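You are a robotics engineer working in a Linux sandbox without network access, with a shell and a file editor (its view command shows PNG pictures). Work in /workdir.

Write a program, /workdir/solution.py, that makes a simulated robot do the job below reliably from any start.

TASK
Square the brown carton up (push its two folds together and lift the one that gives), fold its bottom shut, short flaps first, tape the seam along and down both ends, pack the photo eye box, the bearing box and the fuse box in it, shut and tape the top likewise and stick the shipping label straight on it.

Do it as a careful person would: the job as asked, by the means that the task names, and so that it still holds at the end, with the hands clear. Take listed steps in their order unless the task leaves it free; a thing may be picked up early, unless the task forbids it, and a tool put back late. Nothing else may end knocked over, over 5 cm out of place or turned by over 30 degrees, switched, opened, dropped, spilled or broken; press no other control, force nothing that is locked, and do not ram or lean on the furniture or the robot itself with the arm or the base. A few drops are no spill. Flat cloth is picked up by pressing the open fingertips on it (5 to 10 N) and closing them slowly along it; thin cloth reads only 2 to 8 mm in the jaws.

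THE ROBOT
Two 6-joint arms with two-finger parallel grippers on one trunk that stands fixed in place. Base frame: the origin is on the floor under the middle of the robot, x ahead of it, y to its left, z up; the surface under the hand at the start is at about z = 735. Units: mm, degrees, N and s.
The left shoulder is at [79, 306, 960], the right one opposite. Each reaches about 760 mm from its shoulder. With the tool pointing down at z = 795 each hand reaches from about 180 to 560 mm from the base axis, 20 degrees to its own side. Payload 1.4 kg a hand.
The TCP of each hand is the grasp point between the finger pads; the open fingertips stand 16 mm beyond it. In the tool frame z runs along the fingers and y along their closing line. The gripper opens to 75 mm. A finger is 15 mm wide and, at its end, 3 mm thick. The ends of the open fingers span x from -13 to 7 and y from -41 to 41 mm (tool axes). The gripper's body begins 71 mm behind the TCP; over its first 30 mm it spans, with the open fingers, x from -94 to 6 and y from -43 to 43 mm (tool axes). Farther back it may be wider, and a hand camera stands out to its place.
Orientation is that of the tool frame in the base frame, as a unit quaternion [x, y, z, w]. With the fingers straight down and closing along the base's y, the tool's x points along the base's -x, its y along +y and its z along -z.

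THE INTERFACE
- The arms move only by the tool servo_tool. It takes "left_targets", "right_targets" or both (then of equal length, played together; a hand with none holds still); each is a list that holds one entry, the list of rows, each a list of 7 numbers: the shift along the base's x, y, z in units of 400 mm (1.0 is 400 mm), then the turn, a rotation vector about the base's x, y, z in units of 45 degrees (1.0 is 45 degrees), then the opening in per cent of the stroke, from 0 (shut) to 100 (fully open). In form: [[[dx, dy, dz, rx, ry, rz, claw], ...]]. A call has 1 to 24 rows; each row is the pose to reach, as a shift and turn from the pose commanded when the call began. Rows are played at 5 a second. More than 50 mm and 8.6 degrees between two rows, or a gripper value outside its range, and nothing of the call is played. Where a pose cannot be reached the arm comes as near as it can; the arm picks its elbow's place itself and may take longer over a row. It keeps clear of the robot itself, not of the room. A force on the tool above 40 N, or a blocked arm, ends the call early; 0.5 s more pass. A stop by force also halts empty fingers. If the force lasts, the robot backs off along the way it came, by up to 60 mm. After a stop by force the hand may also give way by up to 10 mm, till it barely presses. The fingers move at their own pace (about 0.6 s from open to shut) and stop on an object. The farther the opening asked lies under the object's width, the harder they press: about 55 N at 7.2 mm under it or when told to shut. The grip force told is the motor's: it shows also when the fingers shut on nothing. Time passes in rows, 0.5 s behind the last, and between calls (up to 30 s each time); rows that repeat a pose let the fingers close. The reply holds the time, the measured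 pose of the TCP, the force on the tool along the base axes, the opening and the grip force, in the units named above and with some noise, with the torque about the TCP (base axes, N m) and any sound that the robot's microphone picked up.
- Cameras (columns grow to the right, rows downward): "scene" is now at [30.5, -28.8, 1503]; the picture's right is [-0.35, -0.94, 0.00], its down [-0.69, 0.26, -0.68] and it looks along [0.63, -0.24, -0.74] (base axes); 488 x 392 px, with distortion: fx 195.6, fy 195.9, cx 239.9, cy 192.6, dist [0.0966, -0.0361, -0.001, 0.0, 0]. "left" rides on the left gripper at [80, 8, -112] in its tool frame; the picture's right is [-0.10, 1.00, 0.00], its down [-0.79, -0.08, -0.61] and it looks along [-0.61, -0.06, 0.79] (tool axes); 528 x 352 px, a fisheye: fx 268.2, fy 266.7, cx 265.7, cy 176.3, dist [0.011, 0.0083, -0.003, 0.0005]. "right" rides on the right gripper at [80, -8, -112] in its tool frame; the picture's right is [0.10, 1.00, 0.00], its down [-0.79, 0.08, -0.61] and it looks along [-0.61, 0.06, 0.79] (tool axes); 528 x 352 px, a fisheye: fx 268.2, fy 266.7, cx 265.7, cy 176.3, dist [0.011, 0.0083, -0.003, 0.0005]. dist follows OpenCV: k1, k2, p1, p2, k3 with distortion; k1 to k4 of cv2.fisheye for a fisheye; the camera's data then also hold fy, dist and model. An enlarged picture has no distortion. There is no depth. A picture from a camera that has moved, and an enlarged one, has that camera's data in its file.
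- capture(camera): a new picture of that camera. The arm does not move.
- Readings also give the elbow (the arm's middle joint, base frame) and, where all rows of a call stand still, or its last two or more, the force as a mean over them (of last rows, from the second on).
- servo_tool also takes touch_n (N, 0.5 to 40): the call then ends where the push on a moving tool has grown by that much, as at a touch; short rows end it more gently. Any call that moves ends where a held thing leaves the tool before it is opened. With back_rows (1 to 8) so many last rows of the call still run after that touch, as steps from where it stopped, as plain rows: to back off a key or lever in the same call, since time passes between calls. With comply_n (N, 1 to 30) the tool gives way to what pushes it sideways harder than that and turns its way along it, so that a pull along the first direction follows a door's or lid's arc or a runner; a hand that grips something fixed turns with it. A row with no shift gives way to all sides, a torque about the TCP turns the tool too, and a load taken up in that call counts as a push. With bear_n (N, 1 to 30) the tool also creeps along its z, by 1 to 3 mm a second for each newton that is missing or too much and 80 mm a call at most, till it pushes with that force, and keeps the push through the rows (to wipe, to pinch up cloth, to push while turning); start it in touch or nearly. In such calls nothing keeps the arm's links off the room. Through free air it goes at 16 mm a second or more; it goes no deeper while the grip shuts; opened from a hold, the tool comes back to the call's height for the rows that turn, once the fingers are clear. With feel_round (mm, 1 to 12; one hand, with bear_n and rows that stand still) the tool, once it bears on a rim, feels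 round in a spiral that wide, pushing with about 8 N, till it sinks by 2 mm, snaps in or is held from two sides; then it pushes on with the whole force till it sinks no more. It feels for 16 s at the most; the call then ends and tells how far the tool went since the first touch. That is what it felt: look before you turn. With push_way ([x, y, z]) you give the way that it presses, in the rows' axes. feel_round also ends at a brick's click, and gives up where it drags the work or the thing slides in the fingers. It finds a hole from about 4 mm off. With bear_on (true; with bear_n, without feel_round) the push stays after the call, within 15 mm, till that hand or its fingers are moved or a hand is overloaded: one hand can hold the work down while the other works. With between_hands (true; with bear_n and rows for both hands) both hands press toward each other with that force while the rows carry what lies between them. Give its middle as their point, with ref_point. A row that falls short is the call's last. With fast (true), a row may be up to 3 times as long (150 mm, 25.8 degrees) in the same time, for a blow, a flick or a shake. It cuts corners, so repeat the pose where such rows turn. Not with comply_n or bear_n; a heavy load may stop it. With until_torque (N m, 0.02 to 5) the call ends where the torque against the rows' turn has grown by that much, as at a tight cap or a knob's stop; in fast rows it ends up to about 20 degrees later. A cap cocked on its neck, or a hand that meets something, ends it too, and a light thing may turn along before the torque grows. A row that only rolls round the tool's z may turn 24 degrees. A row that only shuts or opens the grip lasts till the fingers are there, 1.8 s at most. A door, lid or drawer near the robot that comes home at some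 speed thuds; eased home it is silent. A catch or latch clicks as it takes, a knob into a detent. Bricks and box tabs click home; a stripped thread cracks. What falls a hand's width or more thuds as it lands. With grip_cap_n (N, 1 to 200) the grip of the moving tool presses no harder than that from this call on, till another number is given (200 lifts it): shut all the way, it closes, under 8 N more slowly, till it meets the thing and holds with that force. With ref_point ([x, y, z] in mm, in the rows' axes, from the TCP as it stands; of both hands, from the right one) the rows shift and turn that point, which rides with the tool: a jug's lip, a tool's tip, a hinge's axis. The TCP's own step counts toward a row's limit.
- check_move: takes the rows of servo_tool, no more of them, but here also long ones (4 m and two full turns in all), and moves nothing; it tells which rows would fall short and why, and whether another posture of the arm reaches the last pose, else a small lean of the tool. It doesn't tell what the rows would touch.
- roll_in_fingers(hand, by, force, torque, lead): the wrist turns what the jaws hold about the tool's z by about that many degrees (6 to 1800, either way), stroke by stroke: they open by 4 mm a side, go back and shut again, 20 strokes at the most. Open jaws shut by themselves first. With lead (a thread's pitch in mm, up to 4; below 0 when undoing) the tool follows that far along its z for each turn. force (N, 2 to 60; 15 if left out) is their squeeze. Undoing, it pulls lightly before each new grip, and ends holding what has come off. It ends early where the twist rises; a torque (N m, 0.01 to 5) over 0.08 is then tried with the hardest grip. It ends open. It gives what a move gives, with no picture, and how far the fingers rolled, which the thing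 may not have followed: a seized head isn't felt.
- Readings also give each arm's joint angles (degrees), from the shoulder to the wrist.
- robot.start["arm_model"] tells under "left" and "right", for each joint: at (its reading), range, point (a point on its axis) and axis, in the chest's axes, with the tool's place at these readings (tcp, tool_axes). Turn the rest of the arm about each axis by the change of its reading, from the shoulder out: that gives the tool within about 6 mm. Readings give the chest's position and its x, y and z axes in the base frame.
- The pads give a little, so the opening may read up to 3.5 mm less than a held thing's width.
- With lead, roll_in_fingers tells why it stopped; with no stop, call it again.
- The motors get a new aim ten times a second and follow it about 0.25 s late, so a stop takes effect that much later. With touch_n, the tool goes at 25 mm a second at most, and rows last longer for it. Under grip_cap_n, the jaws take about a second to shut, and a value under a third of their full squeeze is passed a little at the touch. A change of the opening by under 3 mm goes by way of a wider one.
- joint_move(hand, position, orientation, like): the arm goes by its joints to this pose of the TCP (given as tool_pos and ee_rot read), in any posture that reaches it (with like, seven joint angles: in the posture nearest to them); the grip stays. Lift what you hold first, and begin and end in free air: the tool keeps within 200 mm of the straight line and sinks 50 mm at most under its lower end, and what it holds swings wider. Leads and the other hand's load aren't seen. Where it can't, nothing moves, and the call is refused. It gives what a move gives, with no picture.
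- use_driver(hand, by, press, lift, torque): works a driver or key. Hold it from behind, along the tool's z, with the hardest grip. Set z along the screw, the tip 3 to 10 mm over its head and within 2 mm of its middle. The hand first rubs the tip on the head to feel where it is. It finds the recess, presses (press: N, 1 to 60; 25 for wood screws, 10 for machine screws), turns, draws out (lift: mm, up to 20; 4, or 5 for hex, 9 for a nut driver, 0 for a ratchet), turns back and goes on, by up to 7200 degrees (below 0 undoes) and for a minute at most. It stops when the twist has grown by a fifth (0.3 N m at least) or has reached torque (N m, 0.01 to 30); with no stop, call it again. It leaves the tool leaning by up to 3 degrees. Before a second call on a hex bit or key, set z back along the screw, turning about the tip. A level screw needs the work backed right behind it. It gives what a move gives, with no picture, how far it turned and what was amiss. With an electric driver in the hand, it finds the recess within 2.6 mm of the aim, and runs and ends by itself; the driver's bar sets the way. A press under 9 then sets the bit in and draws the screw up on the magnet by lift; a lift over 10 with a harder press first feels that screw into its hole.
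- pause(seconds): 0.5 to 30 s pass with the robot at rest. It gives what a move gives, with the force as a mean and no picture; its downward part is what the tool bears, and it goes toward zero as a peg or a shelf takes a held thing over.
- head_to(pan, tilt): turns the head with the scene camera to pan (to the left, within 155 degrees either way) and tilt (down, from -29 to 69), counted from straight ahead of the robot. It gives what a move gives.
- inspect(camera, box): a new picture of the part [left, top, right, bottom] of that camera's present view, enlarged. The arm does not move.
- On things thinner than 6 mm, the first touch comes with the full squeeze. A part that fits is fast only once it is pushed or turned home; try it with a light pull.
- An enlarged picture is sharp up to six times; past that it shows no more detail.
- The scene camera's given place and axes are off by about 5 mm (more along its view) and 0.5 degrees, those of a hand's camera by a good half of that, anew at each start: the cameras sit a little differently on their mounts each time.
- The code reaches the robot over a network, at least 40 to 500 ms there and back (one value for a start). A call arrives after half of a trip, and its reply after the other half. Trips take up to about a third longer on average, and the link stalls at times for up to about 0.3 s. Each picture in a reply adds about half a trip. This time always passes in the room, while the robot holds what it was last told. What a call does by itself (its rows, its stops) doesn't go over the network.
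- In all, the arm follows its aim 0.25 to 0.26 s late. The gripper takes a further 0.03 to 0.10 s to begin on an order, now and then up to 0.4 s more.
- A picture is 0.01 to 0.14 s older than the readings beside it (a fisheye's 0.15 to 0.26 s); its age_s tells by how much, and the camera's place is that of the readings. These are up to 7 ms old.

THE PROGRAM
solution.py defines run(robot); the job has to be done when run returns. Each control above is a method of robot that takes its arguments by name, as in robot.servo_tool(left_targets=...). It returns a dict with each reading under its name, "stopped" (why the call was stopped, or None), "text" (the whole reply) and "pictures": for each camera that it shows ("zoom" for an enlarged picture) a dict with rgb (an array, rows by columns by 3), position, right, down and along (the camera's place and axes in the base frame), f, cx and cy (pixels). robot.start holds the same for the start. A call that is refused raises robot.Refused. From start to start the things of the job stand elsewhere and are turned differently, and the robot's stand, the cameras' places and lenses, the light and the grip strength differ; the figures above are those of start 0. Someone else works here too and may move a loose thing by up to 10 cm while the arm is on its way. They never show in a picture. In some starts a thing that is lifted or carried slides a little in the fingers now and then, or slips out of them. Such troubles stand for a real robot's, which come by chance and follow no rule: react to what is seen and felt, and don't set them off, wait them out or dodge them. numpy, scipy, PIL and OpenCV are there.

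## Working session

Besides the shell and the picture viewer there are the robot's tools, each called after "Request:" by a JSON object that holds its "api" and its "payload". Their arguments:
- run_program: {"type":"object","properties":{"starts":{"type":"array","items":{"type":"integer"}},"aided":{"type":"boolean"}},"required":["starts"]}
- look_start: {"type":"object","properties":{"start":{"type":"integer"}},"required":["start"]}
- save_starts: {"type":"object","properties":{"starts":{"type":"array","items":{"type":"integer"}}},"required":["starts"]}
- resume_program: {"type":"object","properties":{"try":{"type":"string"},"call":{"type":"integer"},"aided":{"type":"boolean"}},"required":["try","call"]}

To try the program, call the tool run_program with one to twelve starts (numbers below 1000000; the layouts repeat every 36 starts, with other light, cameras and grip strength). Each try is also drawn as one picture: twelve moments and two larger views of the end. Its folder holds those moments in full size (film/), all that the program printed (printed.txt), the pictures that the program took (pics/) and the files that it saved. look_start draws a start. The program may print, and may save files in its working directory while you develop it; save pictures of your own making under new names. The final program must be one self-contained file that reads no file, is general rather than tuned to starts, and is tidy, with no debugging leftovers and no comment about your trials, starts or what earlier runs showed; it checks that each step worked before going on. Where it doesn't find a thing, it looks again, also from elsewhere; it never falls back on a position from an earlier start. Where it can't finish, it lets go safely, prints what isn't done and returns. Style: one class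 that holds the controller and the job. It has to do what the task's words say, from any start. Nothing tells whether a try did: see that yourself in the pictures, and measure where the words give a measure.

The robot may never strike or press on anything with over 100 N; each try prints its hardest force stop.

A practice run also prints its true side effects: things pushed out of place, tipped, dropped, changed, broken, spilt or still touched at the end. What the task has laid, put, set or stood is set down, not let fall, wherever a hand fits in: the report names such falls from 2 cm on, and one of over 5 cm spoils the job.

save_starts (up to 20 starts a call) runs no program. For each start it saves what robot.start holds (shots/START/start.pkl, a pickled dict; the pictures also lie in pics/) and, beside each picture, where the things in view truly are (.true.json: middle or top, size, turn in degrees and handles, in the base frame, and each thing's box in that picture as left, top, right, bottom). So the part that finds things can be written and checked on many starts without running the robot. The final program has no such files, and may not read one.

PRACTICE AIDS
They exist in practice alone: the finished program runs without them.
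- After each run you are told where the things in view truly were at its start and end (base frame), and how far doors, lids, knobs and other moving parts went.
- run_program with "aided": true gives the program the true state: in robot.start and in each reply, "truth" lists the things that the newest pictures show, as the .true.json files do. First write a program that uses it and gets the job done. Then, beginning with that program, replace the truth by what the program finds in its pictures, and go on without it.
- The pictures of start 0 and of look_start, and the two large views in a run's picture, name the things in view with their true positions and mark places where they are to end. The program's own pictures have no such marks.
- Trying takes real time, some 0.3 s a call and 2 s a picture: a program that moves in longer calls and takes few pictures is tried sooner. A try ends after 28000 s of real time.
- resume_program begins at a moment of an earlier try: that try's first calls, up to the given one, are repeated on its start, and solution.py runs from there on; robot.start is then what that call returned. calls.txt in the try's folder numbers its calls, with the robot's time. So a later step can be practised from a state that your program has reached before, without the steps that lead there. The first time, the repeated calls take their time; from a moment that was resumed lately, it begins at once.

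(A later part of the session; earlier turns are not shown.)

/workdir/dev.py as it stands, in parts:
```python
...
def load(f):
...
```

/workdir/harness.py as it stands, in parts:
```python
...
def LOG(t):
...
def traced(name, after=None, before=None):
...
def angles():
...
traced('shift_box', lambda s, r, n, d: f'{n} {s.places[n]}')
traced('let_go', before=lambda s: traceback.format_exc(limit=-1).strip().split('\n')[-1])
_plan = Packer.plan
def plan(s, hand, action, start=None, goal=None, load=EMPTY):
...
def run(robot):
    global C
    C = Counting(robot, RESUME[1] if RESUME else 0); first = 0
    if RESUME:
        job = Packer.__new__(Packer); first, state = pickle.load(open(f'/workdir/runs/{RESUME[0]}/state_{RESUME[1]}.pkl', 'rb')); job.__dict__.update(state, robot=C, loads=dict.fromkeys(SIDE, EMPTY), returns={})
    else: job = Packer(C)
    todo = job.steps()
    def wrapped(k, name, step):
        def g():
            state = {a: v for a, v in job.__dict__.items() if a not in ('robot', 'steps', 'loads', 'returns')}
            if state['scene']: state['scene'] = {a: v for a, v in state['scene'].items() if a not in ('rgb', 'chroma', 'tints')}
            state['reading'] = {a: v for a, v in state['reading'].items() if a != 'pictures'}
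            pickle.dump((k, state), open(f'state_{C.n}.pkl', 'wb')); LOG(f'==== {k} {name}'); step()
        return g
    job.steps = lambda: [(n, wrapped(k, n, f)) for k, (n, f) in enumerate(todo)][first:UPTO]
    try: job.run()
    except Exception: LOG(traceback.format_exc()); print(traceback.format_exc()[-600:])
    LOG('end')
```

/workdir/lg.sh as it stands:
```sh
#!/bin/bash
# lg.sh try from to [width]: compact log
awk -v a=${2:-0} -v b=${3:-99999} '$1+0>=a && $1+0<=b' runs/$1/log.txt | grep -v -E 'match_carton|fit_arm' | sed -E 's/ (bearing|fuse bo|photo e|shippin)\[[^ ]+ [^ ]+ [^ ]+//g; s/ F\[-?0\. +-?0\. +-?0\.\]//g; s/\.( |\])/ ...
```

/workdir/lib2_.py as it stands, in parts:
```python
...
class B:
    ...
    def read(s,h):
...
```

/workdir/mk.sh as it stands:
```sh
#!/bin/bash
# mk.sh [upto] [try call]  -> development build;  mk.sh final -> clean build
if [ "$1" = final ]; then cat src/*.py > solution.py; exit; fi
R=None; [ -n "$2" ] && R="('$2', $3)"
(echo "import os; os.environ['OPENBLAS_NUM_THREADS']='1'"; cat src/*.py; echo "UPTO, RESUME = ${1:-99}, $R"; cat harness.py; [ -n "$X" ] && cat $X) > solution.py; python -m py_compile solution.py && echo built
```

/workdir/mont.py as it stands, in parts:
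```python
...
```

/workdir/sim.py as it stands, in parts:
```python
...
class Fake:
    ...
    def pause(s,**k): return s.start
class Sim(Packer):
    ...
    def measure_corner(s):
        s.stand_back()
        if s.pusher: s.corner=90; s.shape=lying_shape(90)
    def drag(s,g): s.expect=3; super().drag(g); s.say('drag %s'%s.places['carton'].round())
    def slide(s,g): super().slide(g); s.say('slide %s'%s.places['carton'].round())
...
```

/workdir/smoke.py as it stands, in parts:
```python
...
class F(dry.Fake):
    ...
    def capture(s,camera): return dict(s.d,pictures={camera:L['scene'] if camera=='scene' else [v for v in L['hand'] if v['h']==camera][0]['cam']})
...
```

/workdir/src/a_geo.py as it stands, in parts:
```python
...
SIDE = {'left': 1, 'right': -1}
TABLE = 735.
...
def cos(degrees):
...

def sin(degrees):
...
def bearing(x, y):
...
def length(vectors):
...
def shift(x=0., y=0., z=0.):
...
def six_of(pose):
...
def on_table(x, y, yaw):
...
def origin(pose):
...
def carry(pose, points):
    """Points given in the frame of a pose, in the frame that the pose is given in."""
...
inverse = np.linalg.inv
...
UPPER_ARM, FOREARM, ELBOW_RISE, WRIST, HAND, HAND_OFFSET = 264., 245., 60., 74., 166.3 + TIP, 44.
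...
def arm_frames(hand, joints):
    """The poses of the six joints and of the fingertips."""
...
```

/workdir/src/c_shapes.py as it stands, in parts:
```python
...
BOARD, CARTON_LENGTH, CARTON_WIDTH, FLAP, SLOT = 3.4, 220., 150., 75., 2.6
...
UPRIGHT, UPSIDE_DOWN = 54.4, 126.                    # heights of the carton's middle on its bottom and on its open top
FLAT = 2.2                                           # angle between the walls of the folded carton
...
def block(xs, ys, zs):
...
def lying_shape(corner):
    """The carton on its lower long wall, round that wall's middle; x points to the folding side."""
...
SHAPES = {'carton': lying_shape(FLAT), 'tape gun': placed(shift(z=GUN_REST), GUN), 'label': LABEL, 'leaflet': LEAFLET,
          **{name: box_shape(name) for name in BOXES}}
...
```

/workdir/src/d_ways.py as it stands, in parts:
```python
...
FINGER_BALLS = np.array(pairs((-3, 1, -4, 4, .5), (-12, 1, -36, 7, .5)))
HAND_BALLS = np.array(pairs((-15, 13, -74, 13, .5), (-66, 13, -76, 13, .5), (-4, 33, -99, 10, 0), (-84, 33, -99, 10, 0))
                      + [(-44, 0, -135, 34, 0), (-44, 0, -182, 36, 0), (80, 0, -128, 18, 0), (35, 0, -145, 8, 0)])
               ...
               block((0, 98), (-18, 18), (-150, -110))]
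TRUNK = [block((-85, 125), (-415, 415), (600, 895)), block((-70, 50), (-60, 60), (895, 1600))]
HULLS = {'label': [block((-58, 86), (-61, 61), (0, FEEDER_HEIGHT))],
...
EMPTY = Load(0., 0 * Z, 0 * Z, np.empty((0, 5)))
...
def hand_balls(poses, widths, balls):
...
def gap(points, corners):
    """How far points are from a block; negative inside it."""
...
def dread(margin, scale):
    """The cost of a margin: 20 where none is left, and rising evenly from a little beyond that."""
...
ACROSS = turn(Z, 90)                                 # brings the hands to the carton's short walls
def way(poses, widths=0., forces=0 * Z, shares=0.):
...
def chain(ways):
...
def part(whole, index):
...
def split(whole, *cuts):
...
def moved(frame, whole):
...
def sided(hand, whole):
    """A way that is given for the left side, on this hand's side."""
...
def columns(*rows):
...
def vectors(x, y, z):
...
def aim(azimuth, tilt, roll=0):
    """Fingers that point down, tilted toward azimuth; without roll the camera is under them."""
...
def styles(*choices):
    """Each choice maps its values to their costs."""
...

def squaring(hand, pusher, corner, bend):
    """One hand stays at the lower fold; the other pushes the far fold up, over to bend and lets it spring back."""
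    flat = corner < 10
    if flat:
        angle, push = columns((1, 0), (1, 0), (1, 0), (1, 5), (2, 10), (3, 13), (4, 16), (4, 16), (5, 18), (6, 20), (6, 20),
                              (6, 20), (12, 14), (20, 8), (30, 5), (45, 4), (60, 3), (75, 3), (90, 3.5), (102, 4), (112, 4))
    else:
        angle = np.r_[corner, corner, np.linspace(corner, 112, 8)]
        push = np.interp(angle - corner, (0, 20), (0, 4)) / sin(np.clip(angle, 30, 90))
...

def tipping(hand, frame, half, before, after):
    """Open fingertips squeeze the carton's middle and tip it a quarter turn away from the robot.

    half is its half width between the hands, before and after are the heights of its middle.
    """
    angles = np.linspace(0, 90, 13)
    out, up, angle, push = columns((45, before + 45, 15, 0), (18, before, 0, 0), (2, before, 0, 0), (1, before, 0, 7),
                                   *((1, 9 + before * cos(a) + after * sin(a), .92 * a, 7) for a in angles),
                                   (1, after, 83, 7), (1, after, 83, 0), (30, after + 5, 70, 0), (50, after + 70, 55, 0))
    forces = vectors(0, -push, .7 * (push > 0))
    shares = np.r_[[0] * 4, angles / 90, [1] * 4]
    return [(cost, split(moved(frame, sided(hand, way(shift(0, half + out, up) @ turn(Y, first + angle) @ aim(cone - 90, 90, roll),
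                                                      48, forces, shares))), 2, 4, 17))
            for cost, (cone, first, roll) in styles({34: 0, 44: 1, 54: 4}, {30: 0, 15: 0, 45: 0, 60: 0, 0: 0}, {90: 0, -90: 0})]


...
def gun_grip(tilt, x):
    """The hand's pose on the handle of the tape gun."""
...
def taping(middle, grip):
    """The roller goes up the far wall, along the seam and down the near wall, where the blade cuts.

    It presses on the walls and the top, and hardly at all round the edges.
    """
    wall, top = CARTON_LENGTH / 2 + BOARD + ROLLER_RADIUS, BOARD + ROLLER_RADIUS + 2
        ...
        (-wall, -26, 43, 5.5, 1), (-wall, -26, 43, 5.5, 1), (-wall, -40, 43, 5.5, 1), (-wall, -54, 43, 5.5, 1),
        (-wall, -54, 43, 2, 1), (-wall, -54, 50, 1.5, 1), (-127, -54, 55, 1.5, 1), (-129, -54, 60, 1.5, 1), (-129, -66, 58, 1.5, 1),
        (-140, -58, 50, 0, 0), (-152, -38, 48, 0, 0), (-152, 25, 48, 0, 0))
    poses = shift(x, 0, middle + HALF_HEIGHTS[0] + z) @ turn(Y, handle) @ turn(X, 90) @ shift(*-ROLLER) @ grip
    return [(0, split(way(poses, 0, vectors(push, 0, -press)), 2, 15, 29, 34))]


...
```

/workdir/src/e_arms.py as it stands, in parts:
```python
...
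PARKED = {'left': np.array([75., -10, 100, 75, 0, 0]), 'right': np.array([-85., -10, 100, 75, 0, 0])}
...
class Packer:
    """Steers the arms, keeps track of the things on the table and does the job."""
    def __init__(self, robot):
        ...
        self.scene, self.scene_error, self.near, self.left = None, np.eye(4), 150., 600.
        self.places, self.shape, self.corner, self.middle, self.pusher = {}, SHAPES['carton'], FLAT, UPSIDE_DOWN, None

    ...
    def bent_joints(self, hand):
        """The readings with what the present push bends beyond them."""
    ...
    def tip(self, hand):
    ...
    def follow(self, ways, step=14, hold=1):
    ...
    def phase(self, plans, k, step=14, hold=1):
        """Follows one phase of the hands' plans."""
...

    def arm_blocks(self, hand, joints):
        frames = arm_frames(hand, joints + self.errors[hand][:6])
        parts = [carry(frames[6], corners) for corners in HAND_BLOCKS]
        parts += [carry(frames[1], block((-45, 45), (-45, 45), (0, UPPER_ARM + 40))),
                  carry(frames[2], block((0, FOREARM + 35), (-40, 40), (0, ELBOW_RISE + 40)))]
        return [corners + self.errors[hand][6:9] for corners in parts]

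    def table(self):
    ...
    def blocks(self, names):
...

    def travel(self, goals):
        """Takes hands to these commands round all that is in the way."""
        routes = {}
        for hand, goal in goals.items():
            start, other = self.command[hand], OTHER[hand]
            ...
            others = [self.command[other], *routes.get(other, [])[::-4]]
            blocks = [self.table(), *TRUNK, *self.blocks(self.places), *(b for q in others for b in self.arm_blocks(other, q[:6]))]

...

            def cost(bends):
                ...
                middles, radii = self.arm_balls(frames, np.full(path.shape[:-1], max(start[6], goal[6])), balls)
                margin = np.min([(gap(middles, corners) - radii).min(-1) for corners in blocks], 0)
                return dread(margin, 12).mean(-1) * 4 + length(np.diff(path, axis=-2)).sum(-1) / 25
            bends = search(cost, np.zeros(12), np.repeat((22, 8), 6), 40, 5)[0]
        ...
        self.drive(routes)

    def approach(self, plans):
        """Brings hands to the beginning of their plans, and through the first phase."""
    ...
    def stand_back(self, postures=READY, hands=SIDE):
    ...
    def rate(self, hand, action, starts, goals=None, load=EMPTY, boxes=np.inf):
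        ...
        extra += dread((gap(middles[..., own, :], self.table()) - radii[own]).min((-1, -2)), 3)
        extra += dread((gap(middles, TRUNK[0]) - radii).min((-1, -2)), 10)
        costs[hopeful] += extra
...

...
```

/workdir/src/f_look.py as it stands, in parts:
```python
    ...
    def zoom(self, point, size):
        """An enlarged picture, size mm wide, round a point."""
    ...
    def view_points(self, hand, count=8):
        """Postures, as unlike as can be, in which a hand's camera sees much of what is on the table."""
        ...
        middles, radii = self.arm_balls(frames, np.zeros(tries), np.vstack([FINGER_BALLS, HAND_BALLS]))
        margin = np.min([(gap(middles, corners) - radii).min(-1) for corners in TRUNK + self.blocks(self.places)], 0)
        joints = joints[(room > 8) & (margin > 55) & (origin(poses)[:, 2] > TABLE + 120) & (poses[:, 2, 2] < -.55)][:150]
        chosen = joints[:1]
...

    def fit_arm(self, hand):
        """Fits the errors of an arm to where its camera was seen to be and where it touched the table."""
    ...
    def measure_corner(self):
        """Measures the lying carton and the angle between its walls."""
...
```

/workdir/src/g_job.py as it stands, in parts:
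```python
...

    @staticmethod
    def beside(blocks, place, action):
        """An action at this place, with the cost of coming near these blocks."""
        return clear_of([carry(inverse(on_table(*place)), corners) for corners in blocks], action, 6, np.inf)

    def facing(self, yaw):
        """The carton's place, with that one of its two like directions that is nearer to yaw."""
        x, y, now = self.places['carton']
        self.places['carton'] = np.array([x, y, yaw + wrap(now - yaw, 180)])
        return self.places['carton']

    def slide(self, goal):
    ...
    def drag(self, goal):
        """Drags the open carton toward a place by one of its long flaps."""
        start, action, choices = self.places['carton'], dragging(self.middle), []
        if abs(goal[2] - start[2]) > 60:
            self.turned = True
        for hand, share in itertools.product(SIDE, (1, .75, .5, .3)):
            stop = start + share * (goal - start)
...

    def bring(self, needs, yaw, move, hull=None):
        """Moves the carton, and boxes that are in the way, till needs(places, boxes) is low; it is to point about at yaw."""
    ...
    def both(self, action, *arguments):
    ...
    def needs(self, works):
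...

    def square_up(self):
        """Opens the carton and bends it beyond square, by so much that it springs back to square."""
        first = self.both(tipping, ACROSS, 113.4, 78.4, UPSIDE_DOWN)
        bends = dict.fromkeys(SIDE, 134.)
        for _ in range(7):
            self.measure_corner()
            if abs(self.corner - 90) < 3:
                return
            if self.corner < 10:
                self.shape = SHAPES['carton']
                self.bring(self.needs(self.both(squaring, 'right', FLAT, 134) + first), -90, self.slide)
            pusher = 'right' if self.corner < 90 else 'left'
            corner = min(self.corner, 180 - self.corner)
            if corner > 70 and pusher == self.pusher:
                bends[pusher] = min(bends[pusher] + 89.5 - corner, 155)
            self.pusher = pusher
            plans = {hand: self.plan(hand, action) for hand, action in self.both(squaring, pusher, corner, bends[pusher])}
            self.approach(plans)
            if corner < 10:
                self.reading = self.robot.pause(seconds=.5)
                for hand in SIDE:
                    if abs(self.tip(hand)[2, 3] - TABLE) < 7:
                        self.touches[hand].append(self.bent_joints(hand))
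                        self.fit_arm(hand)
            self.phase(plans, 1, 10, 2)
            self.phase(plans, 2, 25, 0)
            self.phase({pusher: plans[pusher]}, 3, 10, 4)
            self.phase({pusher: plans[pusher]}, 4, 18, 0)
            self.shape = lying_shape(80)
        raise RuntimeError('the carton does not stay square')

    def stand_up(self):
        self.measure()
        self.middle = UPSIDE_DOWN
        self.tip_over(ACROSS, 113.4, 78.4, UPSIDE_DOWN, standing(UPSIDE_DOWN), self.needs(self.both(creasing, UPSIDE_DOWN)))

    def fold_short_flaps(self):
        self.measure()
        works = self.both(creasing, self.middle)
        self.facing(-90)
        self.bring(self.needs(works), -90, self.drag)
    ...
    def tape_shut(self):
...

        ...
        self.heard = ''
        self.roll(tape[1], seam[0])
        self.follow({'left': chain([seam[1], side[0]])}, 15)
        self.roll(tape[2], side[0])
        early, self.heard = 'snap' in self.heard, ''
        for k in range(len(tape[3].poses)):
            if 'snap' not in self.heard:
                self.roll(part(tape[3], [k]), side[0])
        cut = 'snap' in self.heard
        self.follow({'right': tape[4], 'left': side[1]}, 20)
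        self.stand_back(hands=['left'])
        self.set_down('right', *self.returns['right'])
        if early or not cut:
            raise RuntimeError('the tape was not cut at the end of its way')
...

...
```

```bash
cd /workdir && ls runs/038_start28 runs/038_start25/pics | head -30 | tr '\n' ' '; sed -n 72,74p runs/038_start28/calls.txt | cut -c1-200; grep -B0 -A1 REACH runs/038_start22/log.txt | cut -c1-200; cat dev.py; cat > t.py <<'E'
from dev import *
for n,call in ((28,29),(22,None)):
    f=sorted(glob.glob(f'runs/038_start{n}/state_*.pkl'),key=lambda x:int(x.split('_')[-1][:-4]))[1]
    job=Packer.__new__(Packer); k,st=pickle.load(open(f,'rb')); job.__dict__.update(st,loads=dict.fromkeys(SIDE,EMPTY))
    print(n,job.view_points('right').round())
    job.drive=lambda routes,**k:(log.append(routes['right']),job.command.update(right=routes['right'][-1]))
    log=[]
    for j in job.view_points('right'): job.travel({'right':np.r_[j,0]})
    job.stand_back(PARKED,['right'])
    for r in log:
        fr=arm_frames('right',r[:,:6]); m=hand_balls(fr[6],r[:,6],np.vstack([FINGER_BALLS,HAND_BALLS])); rad=np.vstack([FINGER_BALLS,HAND_BALLS])[:,3]
        loc=carry(inverse(fr[1]),m); d=np.hypot(length(loc[...,:2]),np.maximum(0,np.maximum(-loc[...,2]-67,loc[...,2]-264)))-rad
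        loc=carry(inverse(fr[2]),m)-[0,0,60]; d2=np.hypot(length(loc[...,1:]),np.maximum(0,np.maximum(-loc[...,0],loc[...,0]-245)))-rad
        i=d.min(1).argmin(); print(len(r),'upper',d.min().round(),d[i].argmin(),r[i].round(),'fore',d2.min().round(),d2.min(0).argmin(),'trunk',[(gap(m,c)-rad).min().round() for c in TRUNK], abs(r[:,4]).max().round())
E
python t.py
```

```text
runs/038_start25/pics: 000_left.json 000_left.png 000_right.json 000_right.png 000_scene.json 000_scene.png 004_scene.json 004_scene.png 005_zoom.json 005_zoom.png 006_zoom.json 006_zoom.png 007_zoom.json 007_zoom.png 008_zoom.json 008_zoom.png 009_zoom.json 009_zoom.png 010_zoom.json 010_zoom.png 011_zoom.json 011_zoom.png 012_zoom.json 012_zoom.png 013_zoom.json 013_zoom.png 018_left.json 018_left.png 022_left.json 72 101.0 s capture
73 104.8 s servo_tool
74 105.6 s joint_move
  55   90    5 REACH 0.0, 136.6, 55.6, 82.6, 4.4]
right_elbow: [-43.9, -322.0, 1192.0]
--
 102  174    7 REACH 0.0, 136.7, 55.6, 82.8, 4.4]
right_elbow: [-45.1, -322.0, 1191.2]
--
 149  258   10 REACH 0.0, 136.6, 55.6, 83.1, 4.4]
right_elbow: [-44.0, -322.9, 1192.0]
import glob,json,pickle,time,sys,os
os.environ.setdefault('OMP_NUM_THREADS','1'); os.environ.setdefault('OPENBLAS_NUM_THREADS','1')
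_all=f'/tmp/all_{os.getpid()}.py'
open(_all,'w').write(''.join(open(f).read() for f in sorted(glob.glob('/workdir/src/*.py'))))
exec(compile(open(_all).read(),_all,'exec'))
np.set_printoptions(precision=1,suppress=True,linewidth=200)
def load(f):
    c=json.load(open(f[:-4]+'.json')); c['rgb']=cv2.imread(f)[...,::-1].copy(); return c
def draw(view,shape,im=None,col=(0,255,0),s=1):
    if im is None: im=cv2.resize(np.ascontiguousarray(view['rgb'][...,::-1]),None,fx=s,fy=s,interpolation=cv2.INTER_CUBIC)
    for c,V in shape:
        r=(project(view,outline(view,V,10)@V)+.5)*s-.5
        cv2.polylines(im,[np.round(r*16).astype(np.int32)],True,col,1,cv2.LINE_AA,4)
    return im
def tile(ims,cols,f='v/m.png'):
    h=max(i.shape[0] for i in ims);w=max(i.shape[1] for i in ims)
    ims=[np.pad(i,((0,h-i.shape[0]),(0,w-i.shape[1]),(0,0))) for i in ims]; ims+=[ims[0]*0]*(-len(ims)%cols)
    cv2.imwrite(f,np.vstack([np.hstack(ims[i:i+cols]) for i in range(0,len(ims),cols)]))
def tp(t,dyaw=0): return np.array([*t['centre'][:2],t['yaw']+dyaw])
28 [[  -5.   34.   87.   77.   30. -104.]
 [ -50.   -7.  132.   65.   45.  -97.]
 [   6.  -18.  145.   31.   16.  -84.]
 [  40.   -2.  106.   68.  -19.  -60.]
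 [  55.  -48.  158.   39.  -27.  -40.]
 [ -20.  -74.  157.   61.   34.   23.]
 [  65.   17.  104.   75.  -36.   33.]
 [  13.    2.  116.   50.   10.   43.]]
21 upper 123.0 14 [-81.  -8.  99.  75.   1.  -5.   0.] fore 38.0 13 trunk [np.float64(165.0), np.float64(362.0)] 30.0
10 upper 140.0 8 [-50.  -7. 132.  65.  45. -97.   0.] fore 38.0 13 trunk [np.float64(67.0), np.float64(353.0)] 45.0
12 upper 145.0 8 [-44.  -7. 132.  62.  41. -96.   0.] fore 38.0 13 trunk [np.float64(78.0), np.float64(241.0)] 41.0
8 upper 167.0 8 [ 11. -16. 140.  36.  12. -81.   0.] fore 38.0 13 trunk [np.float64(142.0), np.float64(191.0)] 19.0
11 upper 56.0 8 [ 55. -48. 158.  39. -27. -40.   0.] fore 38.0 13 trunk [np.float64(57.0), np.float64(127.0)] 27.0
17 upper 27.0 14 [  9. -70. 146.  51.  11.   9.   0.] fore 38.0 13 trunk [np.float64(63.0), np.float64(142.0)] 34.0
19 upper 33.0 9 [-16. -69. 154.  61.  30.  23.   0.] fore 38.0 13 trunk [np.float64(68.0), np.float64(71.0)] 36.0
11 upper 140.0 14 [ 60.  16. 105.  73. -32.  34.   0.] fore 38.0 13 trunk [np.float64(98.0), np.float64(79.0)] 32.0
20 upper 121.0 14 [-85. -10. 100.  75.   0.   0.   0.] fore 38.0 13 trunk [np.float64(161.0), np.float64(214.0)] 10.0
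22 [[  -0.    5.   97.   74.   11. -107.]
 [ -54.   -2.  128.   69.   44. -103.]
 [  11.  -34.  148.   35.    8.  -67.]
 [  48.  -57.  160.   44.  -24.  -46.]
 [  67.   -2.  124.   63.  -38.    1.]
 [ -30.  -40.  155.   48.   41.   10.]
 [  36.   36.   80.   75.  -26.   26.]
 [   9.    0.  118.   51.   11.   39.]]
22 upper 123.0 14 [-81.  -9. 100.  75.   0.  -5.   0.] fore 38.0 13 trunk [np.float64(170.0), np.float64(327.0)] 11.0
11 upper 152.0 8 [ -54.   -2.  128.   69.   44. -103.    0.] fore 38.0 13 trunk [np.float64(85.0), np.float64(335.0)] 44.0
14 upper 115.0 8 [ 11. -34. 148.  35.   8. -67.   0.] fore 38.0 13 trunk [np.float64(90.0), np.float64(218.0)] 40.0
8 upper 42.0 8 [ 48. -57. 160.  44. -24. -46.   0.] fore 38.0 13 trunk [np.float64(55.0), np.float64(145.0)] 24.0
12 upper 53.0 8 [ 50. -53. 156.  45. -26. -41.   0.] fore 38.0 13 trunk [np.float64(65.0), np.float64(70.0)] 38.0
20 upper 32.0 14 [-18. -38. 150.  50.  32.   9.   0.] fore 38.0 13 trunk [np.float64(62.0), np.float64(85.0)] 41.0
16 upper 40.0 14 [-26. -36. 150.  50.  37.  11.   0.] fore 38.0 13 trunk [np.float64(77.0), np.float64(194.0)] 37.0
8 upper 174.0 14 [  9.   0. 118.  51.  11.  39.   0.] fore 38.0 13 trunk [np.float64(157.0), np.float64(205.0)] 21.0
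19 upper 121.0 14 [-85. -10. 100.  75.   0.   0.   0.] fore 38.0 13 trunk [np.float64(158.0), np.float64(221.0)] 10.0
```

```bash
cd /workdir && ls runs/038_start25/pics/*zoom.png | tail -2; ls runs/038_start30/pics/*zoom.png | tail -1; python3 mont.py v/m.png 2 1.3 $(ls runs/038_start25/pics/*zoom.png | tail -1) $(ls runs/038_start30/pics/*zoom.png | tail -1); ls runs/038_start25/film | tr '\n' ' '
```

```text
runs/038_start25/pics/243_zoom.png
runs/038_start25/pics/251_zoom.png
runs/038_start30/pics/338_zoom.png
00_0s.png 01_20s.png 02_45s.png 03_77s.png 04_99s.png 05_130s.png 06_163s.png 07_215s.png 08_271s.png 09_341s.png 10_427s.png 11_507s.png 
```

View /workdir/v/m.png

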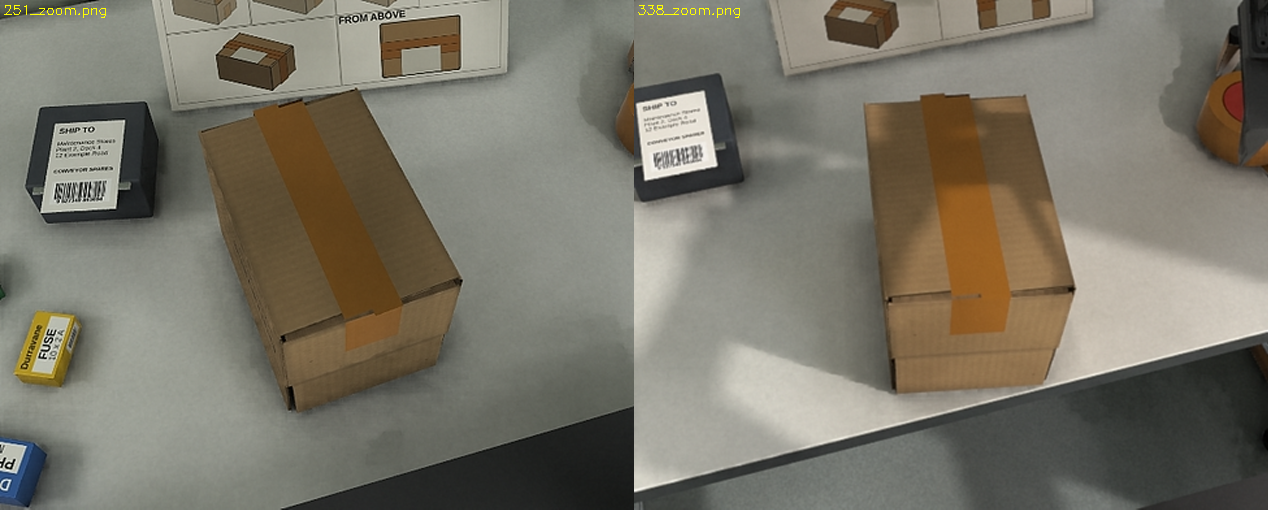

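```bash
cd /workdir
python - <<'E'
import re
def sub(f,a,b):
    s=open(f).read(); assert s.count(a)==1,(f,a,s.count(a)); open(f,'w').write(s.replace(a,b))
s=open('src/d_ways.py').read()
i=s.index('def squaring'); j=s.index('def tipping')
new='''def squaring(hand, pusher, corner, height=9.):
    """One hand stays at the lower fold; the other pushes the far fold up, over to its stop and lets it spring back.

    The folded carton gives only if the pushing tip sits at the very hinge, at about this height.
    """
    if corner < 10:
        angle, push = columns(*[(FLAT, 0)] * 5, (FLAT, 4), (FLAT, 9), (FLAT, 14), (FLAT, 19), (3, 22), (6, 22), (10, 22), (15, 21),
                              (20, 19), (26, 15), (32, 10), (38, 6), (45, 4), (60, 3), (75, 3), (90, 3.5), (102, 4), (112, 4))
    else:
        angle = np.r_[[corner] * 4, np.linspace(corner, 112, 19)]
        push = np.interp(angle - corner, (0, 20), (0, 4)) / sin(np.clip(angle, 30, 90))
    angle = np.r_[angle, 112, 112, np.linspace(120, 137, 4), np.linspace(127, 60, 6), 60]
    push = np.r_[push, 4.7, 4.7, [4.] * 4, [0.] * 7]
    out, up = CARTON_LENGTH / 2 + 147 * cos(angle), height - 5.6 + 147 * sin(angle)
    slope = bearing(out + 107.5, up - 1.5)
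    slope[23:] = 72
    forces = vectors(0, -push * cos(slope), -push * sin(slope))
    if hand == pusher:
        tilt = np.interp(angle, (0, 60, 90, 150), (28, 43, 43, 10))
        out[[0, 1, 2, 3, -1]] += 22, 22, 22, 11, 30
        up[[0, -1]] += 70, 50
        up[2] *= 1 if corner > 10 else 1 / height
        forces[8:23, 2] += .5
    else:
        tilt = np.interp(angle, (45, 105), (28, 50))[:25]
        out, up, forces = np.r_[[130] * 3, 119, [107.5] * 19, 170, 220], np.r_[70, 9, 1, [1.5] * 20, 15, 70], forces[:25]
        forces[3:, 2], forces[23:] = -1, 0
    forces[2, 2] = -2.5 * (corner < 10)
    return [(cost, split(moved(ACROSS, sided(hand, way(shift(0, out, up) @ aim(azimuth - 90, np.maximum(tilt, least), roll), 0, forces))),
                         2, 3, 4, 9, 16, 23, 25, 29))
            for cost, (azimuth, least, roll) in styles({0: 0, 15: .5, -15: .5, 30: 2, -30: 2, 45: 5},
                                                       {0: 0, 40: 2} if hand == pusher else {0: 0, 40: 1, 50: 3}, {90: 0, -90: 0})]


'''
open('src/d_ways.py','w').write(s[:i]+new+s[j:])
sub('src/d_ways.py','''TRUNK = [block((-85, 125), (-415, 415), (600, 895)), block((-70, 50), (-60, 60), (895, 1600))]''',
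'''TRUNK = [block((-85, 125), (-415, 415), (600, 895)), block((-70, 50), (-60, 60), (895, 1600)),
         block((15, 105), (255, 345), (895, 1000)), block((15, 105), (-345, -255), (895, 1000))]
UPPER_ARM_BLOCK = block((-45, 45), (-45, 45), (0, UPPER_ARM + 40))''')
sub('src/d_ways.py','''(-wall, -54, 43, 2, 1), (-wall, -54, 50, 1.5, 1), (-127, -54, 55, 1.5, 1), (-129, -54, 60, 1.5, 1), (-129, -66, 58, 1.5, 1),
        (-140''','''(-wall, -54, 43, 3, 1), (-wall, -54, 50, 2.5, 1), (-wall, -54, 55, 2.5, 1), (-wall, -54, 60, 2.5, 1), (-wall, -54, 64, 3.5, 1),
        (-wall, -48, 70, 3.5, 1), (-140''')
sub('src/d_ways.py','2, 15, 29, 34))]','2, 8, 15, 23, 29, 35))]')
sub('src/e_arms.py','carry(frames[1], block((-45, 45), (-45, 45), (0, UPPER_ARM + 40))),\n                  carry','carry(frames[1], UPPER_ARM_BLOCK), carry')
sub('src/e_arms.py','''    def travel(self, goals):
        """Takes hands to these commands round all that is in the way."""
        routes = {}
''','''    @staticmethod
    def body_margin(frames, middles, radii):
        """How far the balls of a hand stay from its own upper arm and from the trunk."""
        middles, radii = middles[..., :-3, :], radii[:-3]
        gaps = [gap(carry(inverse(frames[1]), middles), UPPER_ARM_BLOCK), *(gap(middles, corners) for corners in TRUNK)]
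        return (np.min(gaps, 0) - radii).min(-1)

    def travel(self, goals):
        """Takes hands to these commands round all that is in the way."""
        routes = {}
''')
sub('src/e_arms.py','blocks = [self.table(), *TRUNK, *self.blocks','blocks = [self.table(), *self.blocks')
sub('src/e_arms.py','''margin = np.min([(gap(middles, corners) - radii).min(-1) for corners in blocks], 0)
                return dread''','''margin = np.min([self.body_margin(frames, middles, radii),
                                 *((gap(middles, corners) - radii).min(-1) for corners in blocks)], 0)
                return dread''')
sub('src/e_arms.py','extra += dread((gap(middles, TRUNK[0]) - radii).min((-1, -2)), 10)','extra += dread(self.body_margin(frames, middles, radii).min(-1), 8)')
sub('src/e_arms.py','''    def arm_blocks(self''','''    def level(self, hand, whole):
        """The joints stick: brings the tip to the very height at which a way ends, and gives the shift that this took."""
        rise = 0
        for _ in range(6):
            miss = whole.poses[-1, 2, 3] - self.tip(hand)[2, 3]
            if abs(miss) < .7:
                break
            rise = np.clip(rise + miss, -12, 12)
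            self.follow({hand: moved(shift(z=rise), part(whole, [-1]))})
        return shift(z=rise)

    def arm_blocks(self''')
sub('src/f_look.py','''for corners in TRUNK + self.blocks(self.places)], 0)
        joints = joints[(room > 8) & (margin > 55) &''','''for corners in self.blocks(self.places)], 0)
        margin = np.minimum(margin, self.body_margin(frames, middles, radii))
        joints = joints[(room > 8) & (margin > 55) &''')
s=open('src/g_job.py').read()
i=s.index('    def square_up'); j=s.index('    def stand_up')
new='''    def square_up(self):
        """Opens the carton and holds it beyond square, for so long that it springs back to square."""
        first = self.both(tipping, ACROSS, 113.4, 78.4, UPSIDE_DOWN)
        for height in (9., 10.5, 7.5, 9.7, 11.5, 8.3, 9.):
            self.measure_corner()
            if 87.5 < self.corner < 94:
                return
            if self.corner < 10:
                self.shape = SHAPES['carton']
                self.bring(self.needs(self.both(squaring, 'right', FLAT) + first), -90, self.slide)
            pusher = 'right' if self.corner < 90 else 'left'
            corner = min(self.corner, 180 - self.corner)
            plans = {hand: self.plan(hand, action) for hand, action in self.both(squaring, pusher, corner, height)}
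            self.approach(plans)
            if corner > 10:
                self.follow({hand: chain(phases[3:6])for hand, phases in plans.items()}, 20, 0)
            elif not self.break_open(plans):
                continue
            self.shape = lying_shape(80)
            self.phase(plans, 5, 12, 2)
            self.phase(plans, 6, 25, 0)
            self.phase({pusher: plans[pusher]}, 7, 10)
            self.reading = self.robot.pause(seconds=6. if pusher == 'right' else .5)
            self.phase({pusher: plans[pusher]}, 8, 18, 0)
        raise RuntimeError('the carton does not stay square')

    def break_open(self, plans):
        """Pushes the folds of the folded carton together and lifts one. If it does not give, the hands leave it."""
        def span():
            return length(origin(self.tip('left')) - origin(self.tip('right')))
        self.phase(plans, 1, 4, 3)
        for hand in SIDE:
            if abs(self.tip(hand)[2, 3] - TABLE) < 7:
                self.touches[hand].append(self.bent_joints(hand))
                self.fit_arm(hand)
        self.phase(plans, 2, 6)
        rise = self.level('right', plans['right'][2])
        self.follow({'left': plans['left'][3], 'right': moved(rise, plans['right'][3])}, 10, 2)
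        flat = span()
        self.phase(plans, 4, 6, 3)
        if flat - span() > 6:
            return True
        self.follow({hand: part(chain(phases[:5]), [14, 12, 10, 8, 6, 4, 3, 1, 0]) for hand, phases in plans.items()}, 15)
        return False

'''
s=s[:i]+new+s[j:]
s=s.replace("chain(phases[3:6])for hand","chain(phases[3:5]) for hand")
s=s.replace('''        self.roll(tape[1], seam[0])
        self.follow({'left': chain([seam[1], side[0]])}, 15)
        self.roll(tape[2], side[0])
        early, self.heard = 'snap' in self.heard, ''
        for k in range(len(tape[3].poses)):
            if 'snap' not in self.heard:
                self.roll(part(tape[3], [k]), side[0])
        cut = 'snap' in self.heard
        self.follow({'right': tape[4], 'left': side[1]}, 20)
''','''        self.roll(tape[1], seam[0])
        self.roll(tape[2], seam[0])
        self.follow({'left': chain([seam[1], side[0]])}, 15)
        self.roll(tape[3], side[0])
        self.roll(tape[4], side[0])
        early, self.heard = 'snap' in self.heard, ''
        for k in range(len(tape[5].poses)):
            if 'snap' not in self.heard:
                self.roll(part(tape[5], [k]), side[0])
        cut = 'snap' in self.heard
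        self.follow({'right': tape[6], 'left': side[1]}, 20)
''').replace("if early or not cut:","if early:").replace('''        if abs(goal[2] - start[2]) > 60:
            self.turned = True
''','')
open('src/g_job.py','w').write(s)
sub('src/e_arms.py','self.middle, self.pusher = {}, SHAPES[\'carton\'], FLAT, UPSIDE_DOWN, None','self.middle = {}, SHAPES[\'carton\'], FLAT, UPSIDE_DOWN')
sub('sim.py',"if s.pusher: s.corner=90","if s.bent: s.corner=90")
sub('sim.py',"    def drag(s,g)","    def break_open(s,p): s.bent=True; return True\n    def drag(s,g)")
sub('harness.py',"traced('let_go'",'''def rolled(s, r, tape, hold):
    F = inverse(on_table(*s.places['carton'])); p = s.loads['right'].point; now = carry(F @ s.tip('right'), p[None])[0]; aim_ = carry(F @ tape.poses[-1], p[None])[0]
    s.zoom((*s.places['carton'][:2], 880), 560)
    return f"roller {aim_.round()} e{(now - aim_).round()} turn {six_of(F @ s.tip('right') @ inverse(tape.poses[-1]) @ inverse(F))[3:].round()} {angles()}"
traced('roll', rolled)
traced('level', lambda s, r, h, w: f'{r[2, 3]:.1f} left {s.tip(h)[2, 3] - w.poses[-1, 2, 3]:.1f}')
traced('break_open', lambda s, r, p: f"{r} span {length(origin(s.tip('left')) - origin(s.tip('right'))):.1f}")
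traced('let_go\'''')
sub('harness.py',"    LOG('end')",'''    try:
        job.zoom((*job.places['carton'][:2], 800), 450); C.capture(camera='scene')
        LOG('final ' + angles() + str([(t['centre'], t['yaw']) for t in C.now if t['name'] in ('red tape gun', 'label feeder')]))
        if C.now: job.stand_back(PARKED); C.head_to(pan=150., tilt=0.)
    except Exception: pass
    LOG('end')''')
E
cat > t.py <<'E'
from dev import *
for c in (FLAT,80):
  for h in SIDE:
    ph=squaring(h,'right',c)[0][1]
    print(h,[len(p.poses) for p in ph])
    if c<10:
      w=chain(ph); print(np.column_stack([origin(w.poses),w.forces]).round(1)[:18:1,[0,2,3,5]].tolist())
print([len(p.poses) for p in taping(126,gun_grip(35,-45))[0][1]])
E
python t.py; timeout 500 python sim.py "[28,22]" 1
```

```text
left [2, 1, 1, 5, 7, 7, 2, 0, 0]
[[-130.0, 70.0, 0.0, 0.0], [-130.0, 9.0, 0.0, 0.0], [-130.0, 1.0, 0.0, -2.5], [-119.0, 1.5, 0.0, -1.0], [-107.5, 1.5, 0.0, -1.0], [-107.5, 1.5, 4.0, -1.0], [-107.5, 1.5, 9.0, -1.0], [-107.5, 1.5, 14.0, -1.0], [-107.5, 1.5, 19.0, -1.0], [-107.5, 1.5, 22.0, -1.0], [-107.5, 1.5, 22.0, -1.0], [-107.5, 1.5, 21.9, -1.0], [-107.5, 1.5, 20.9, -1.0], [-107.5, 1.5, 18.8, -1.0], [-107.5, 1.5, 14.7, -1.0], [-107.5, 1.5, 9.7, -1.0], [-107.5, 1.5, 5.8, -1.0], [-107.5, 1.5, 3.8, -1.0]]
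right [2, 1, 1, 5, 7, 7, 2, 4, 7]
[[278.9, 79.0, 0.0, 0.0], [278.9, 9.0, 0.0, 0.0], [278.9, 1.0, 0.0, -2.5], [267.9, 9.0, 0.0, 0.0], [256.9, 9.0, 0.0, 0.0], [256.9, 9.0, -4.0, -0.1], [256.9, 9.0, -9.0, -0.2], [256.9, 9.0, -14.0, -0.3], [256.9, 9.0, -19.0, 0.1], [256.8, 11.1, -22.0, -0.1], [256.2, 18.8, -22.0, -0.5], [254.8, 28.9, -21.9, -1.2], [252.0, 41.4, -20.9, -1.8], [248.1, 53.7, -18.8, -2.3], [242.1, 67.8, -14.7, -2.3], [234.7, 81.3, -9.7, -1.8], [225.8, 93.9, -5.8, -1.1], [213.9, 107.3, -3.8, -0.8]]
left [2, 1, 1, 5, 7, 7, 2, 0, 0]
right [2, 1, 1, 5, 7, 7, 2, 4, 7]
[2, 6, 7, 8, 6, 6, 3]
28 find the things         0.0s
28 locate the hands        0.0s views 8 8
28 square the carton up    9.5s l0 r0 slide [367. -84. -90.] l1 r1
28 stand it bottom up      1.4s l0 r0 tip [367. -84. -90.]
28 fold the short flaps o  0.9s l0 r0
28 fold the long flaps an  5.0s r0 r1 drag [392. -85.   8.] l0 r1 l0 l0 r0 r2
28 turn it upright         2.5s l0 r0 tip [392. -85.   8.] l0 r0 tip [392. -85.   8.]
28 bring it within reach   6.1s
28 pack the photo eye box  0.9s l29! l29! l32! l32! l0 BOX photo [372. 102. -55.] r1 r2
28 pack the bearing box    0.2s l1 l1
28 pack the fuse box       0.2s l0 l1
28 fold the short flaps o  1.7s r0 drag [ 394.  -85. -117.] l0 r0
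28 fold the long flaps an  2.3s r0 r0 drag [417. -78.  15.] l0 r1 l0 l0 r0 r6
28 stick the label on     29.4s l0 l0 r0
28 done worst 32 rows 1211
22 find the things         0.0s
22 locate the hands        0.0s views 8 8
22 square the carton up   21.0s l0 l0 l0 l0 l0 BOX photo [318. 324.  49.] l0 l0 l0 l0 l0 BOX beari [486. 249.   2.] l0 r0 slide [ 386. -107.  -95.] l0 r0
22 stand it bottom up      1.6s l0 r0 tip [ 386. -107.  -95.]
22 fold the short flaps o  1.2s l0 r0
22 fold the long flaps an  6.0s r0 r1 drag [404. -93.   5.] l0 r1 l0 l0 r0 r2
22 turn it upright         2.9s l0 r0 tip [404. -93.   5.] l0 r0 tip [404. -93.   5.]
22 bring it within reach   6.7s
22 pack the photo eye box  0.2s l0 l4
22 pack the bearing box    0.2s l0 l2
22 pack the fuse box       0.2s l0 l1
22 fold the short flaps o  1.8s r0 drag [ 408.  -93. -116.] l0 r0
22 fold the long flaps an  2.4s r0 r0 drag [ 434. -108.   10.] l0 r1 l0 l0 r0 r6
22 stick the label on     27.0s l0 l0 r0
22 done worst 6 rows 1273
```

```bash
cd /workdir && ./mk.sh && (nohup nice -n 19 python sim.py "range(36)" 0 13 > /tmp/sim36.txt 2>&1 &)
```

```text
built
```

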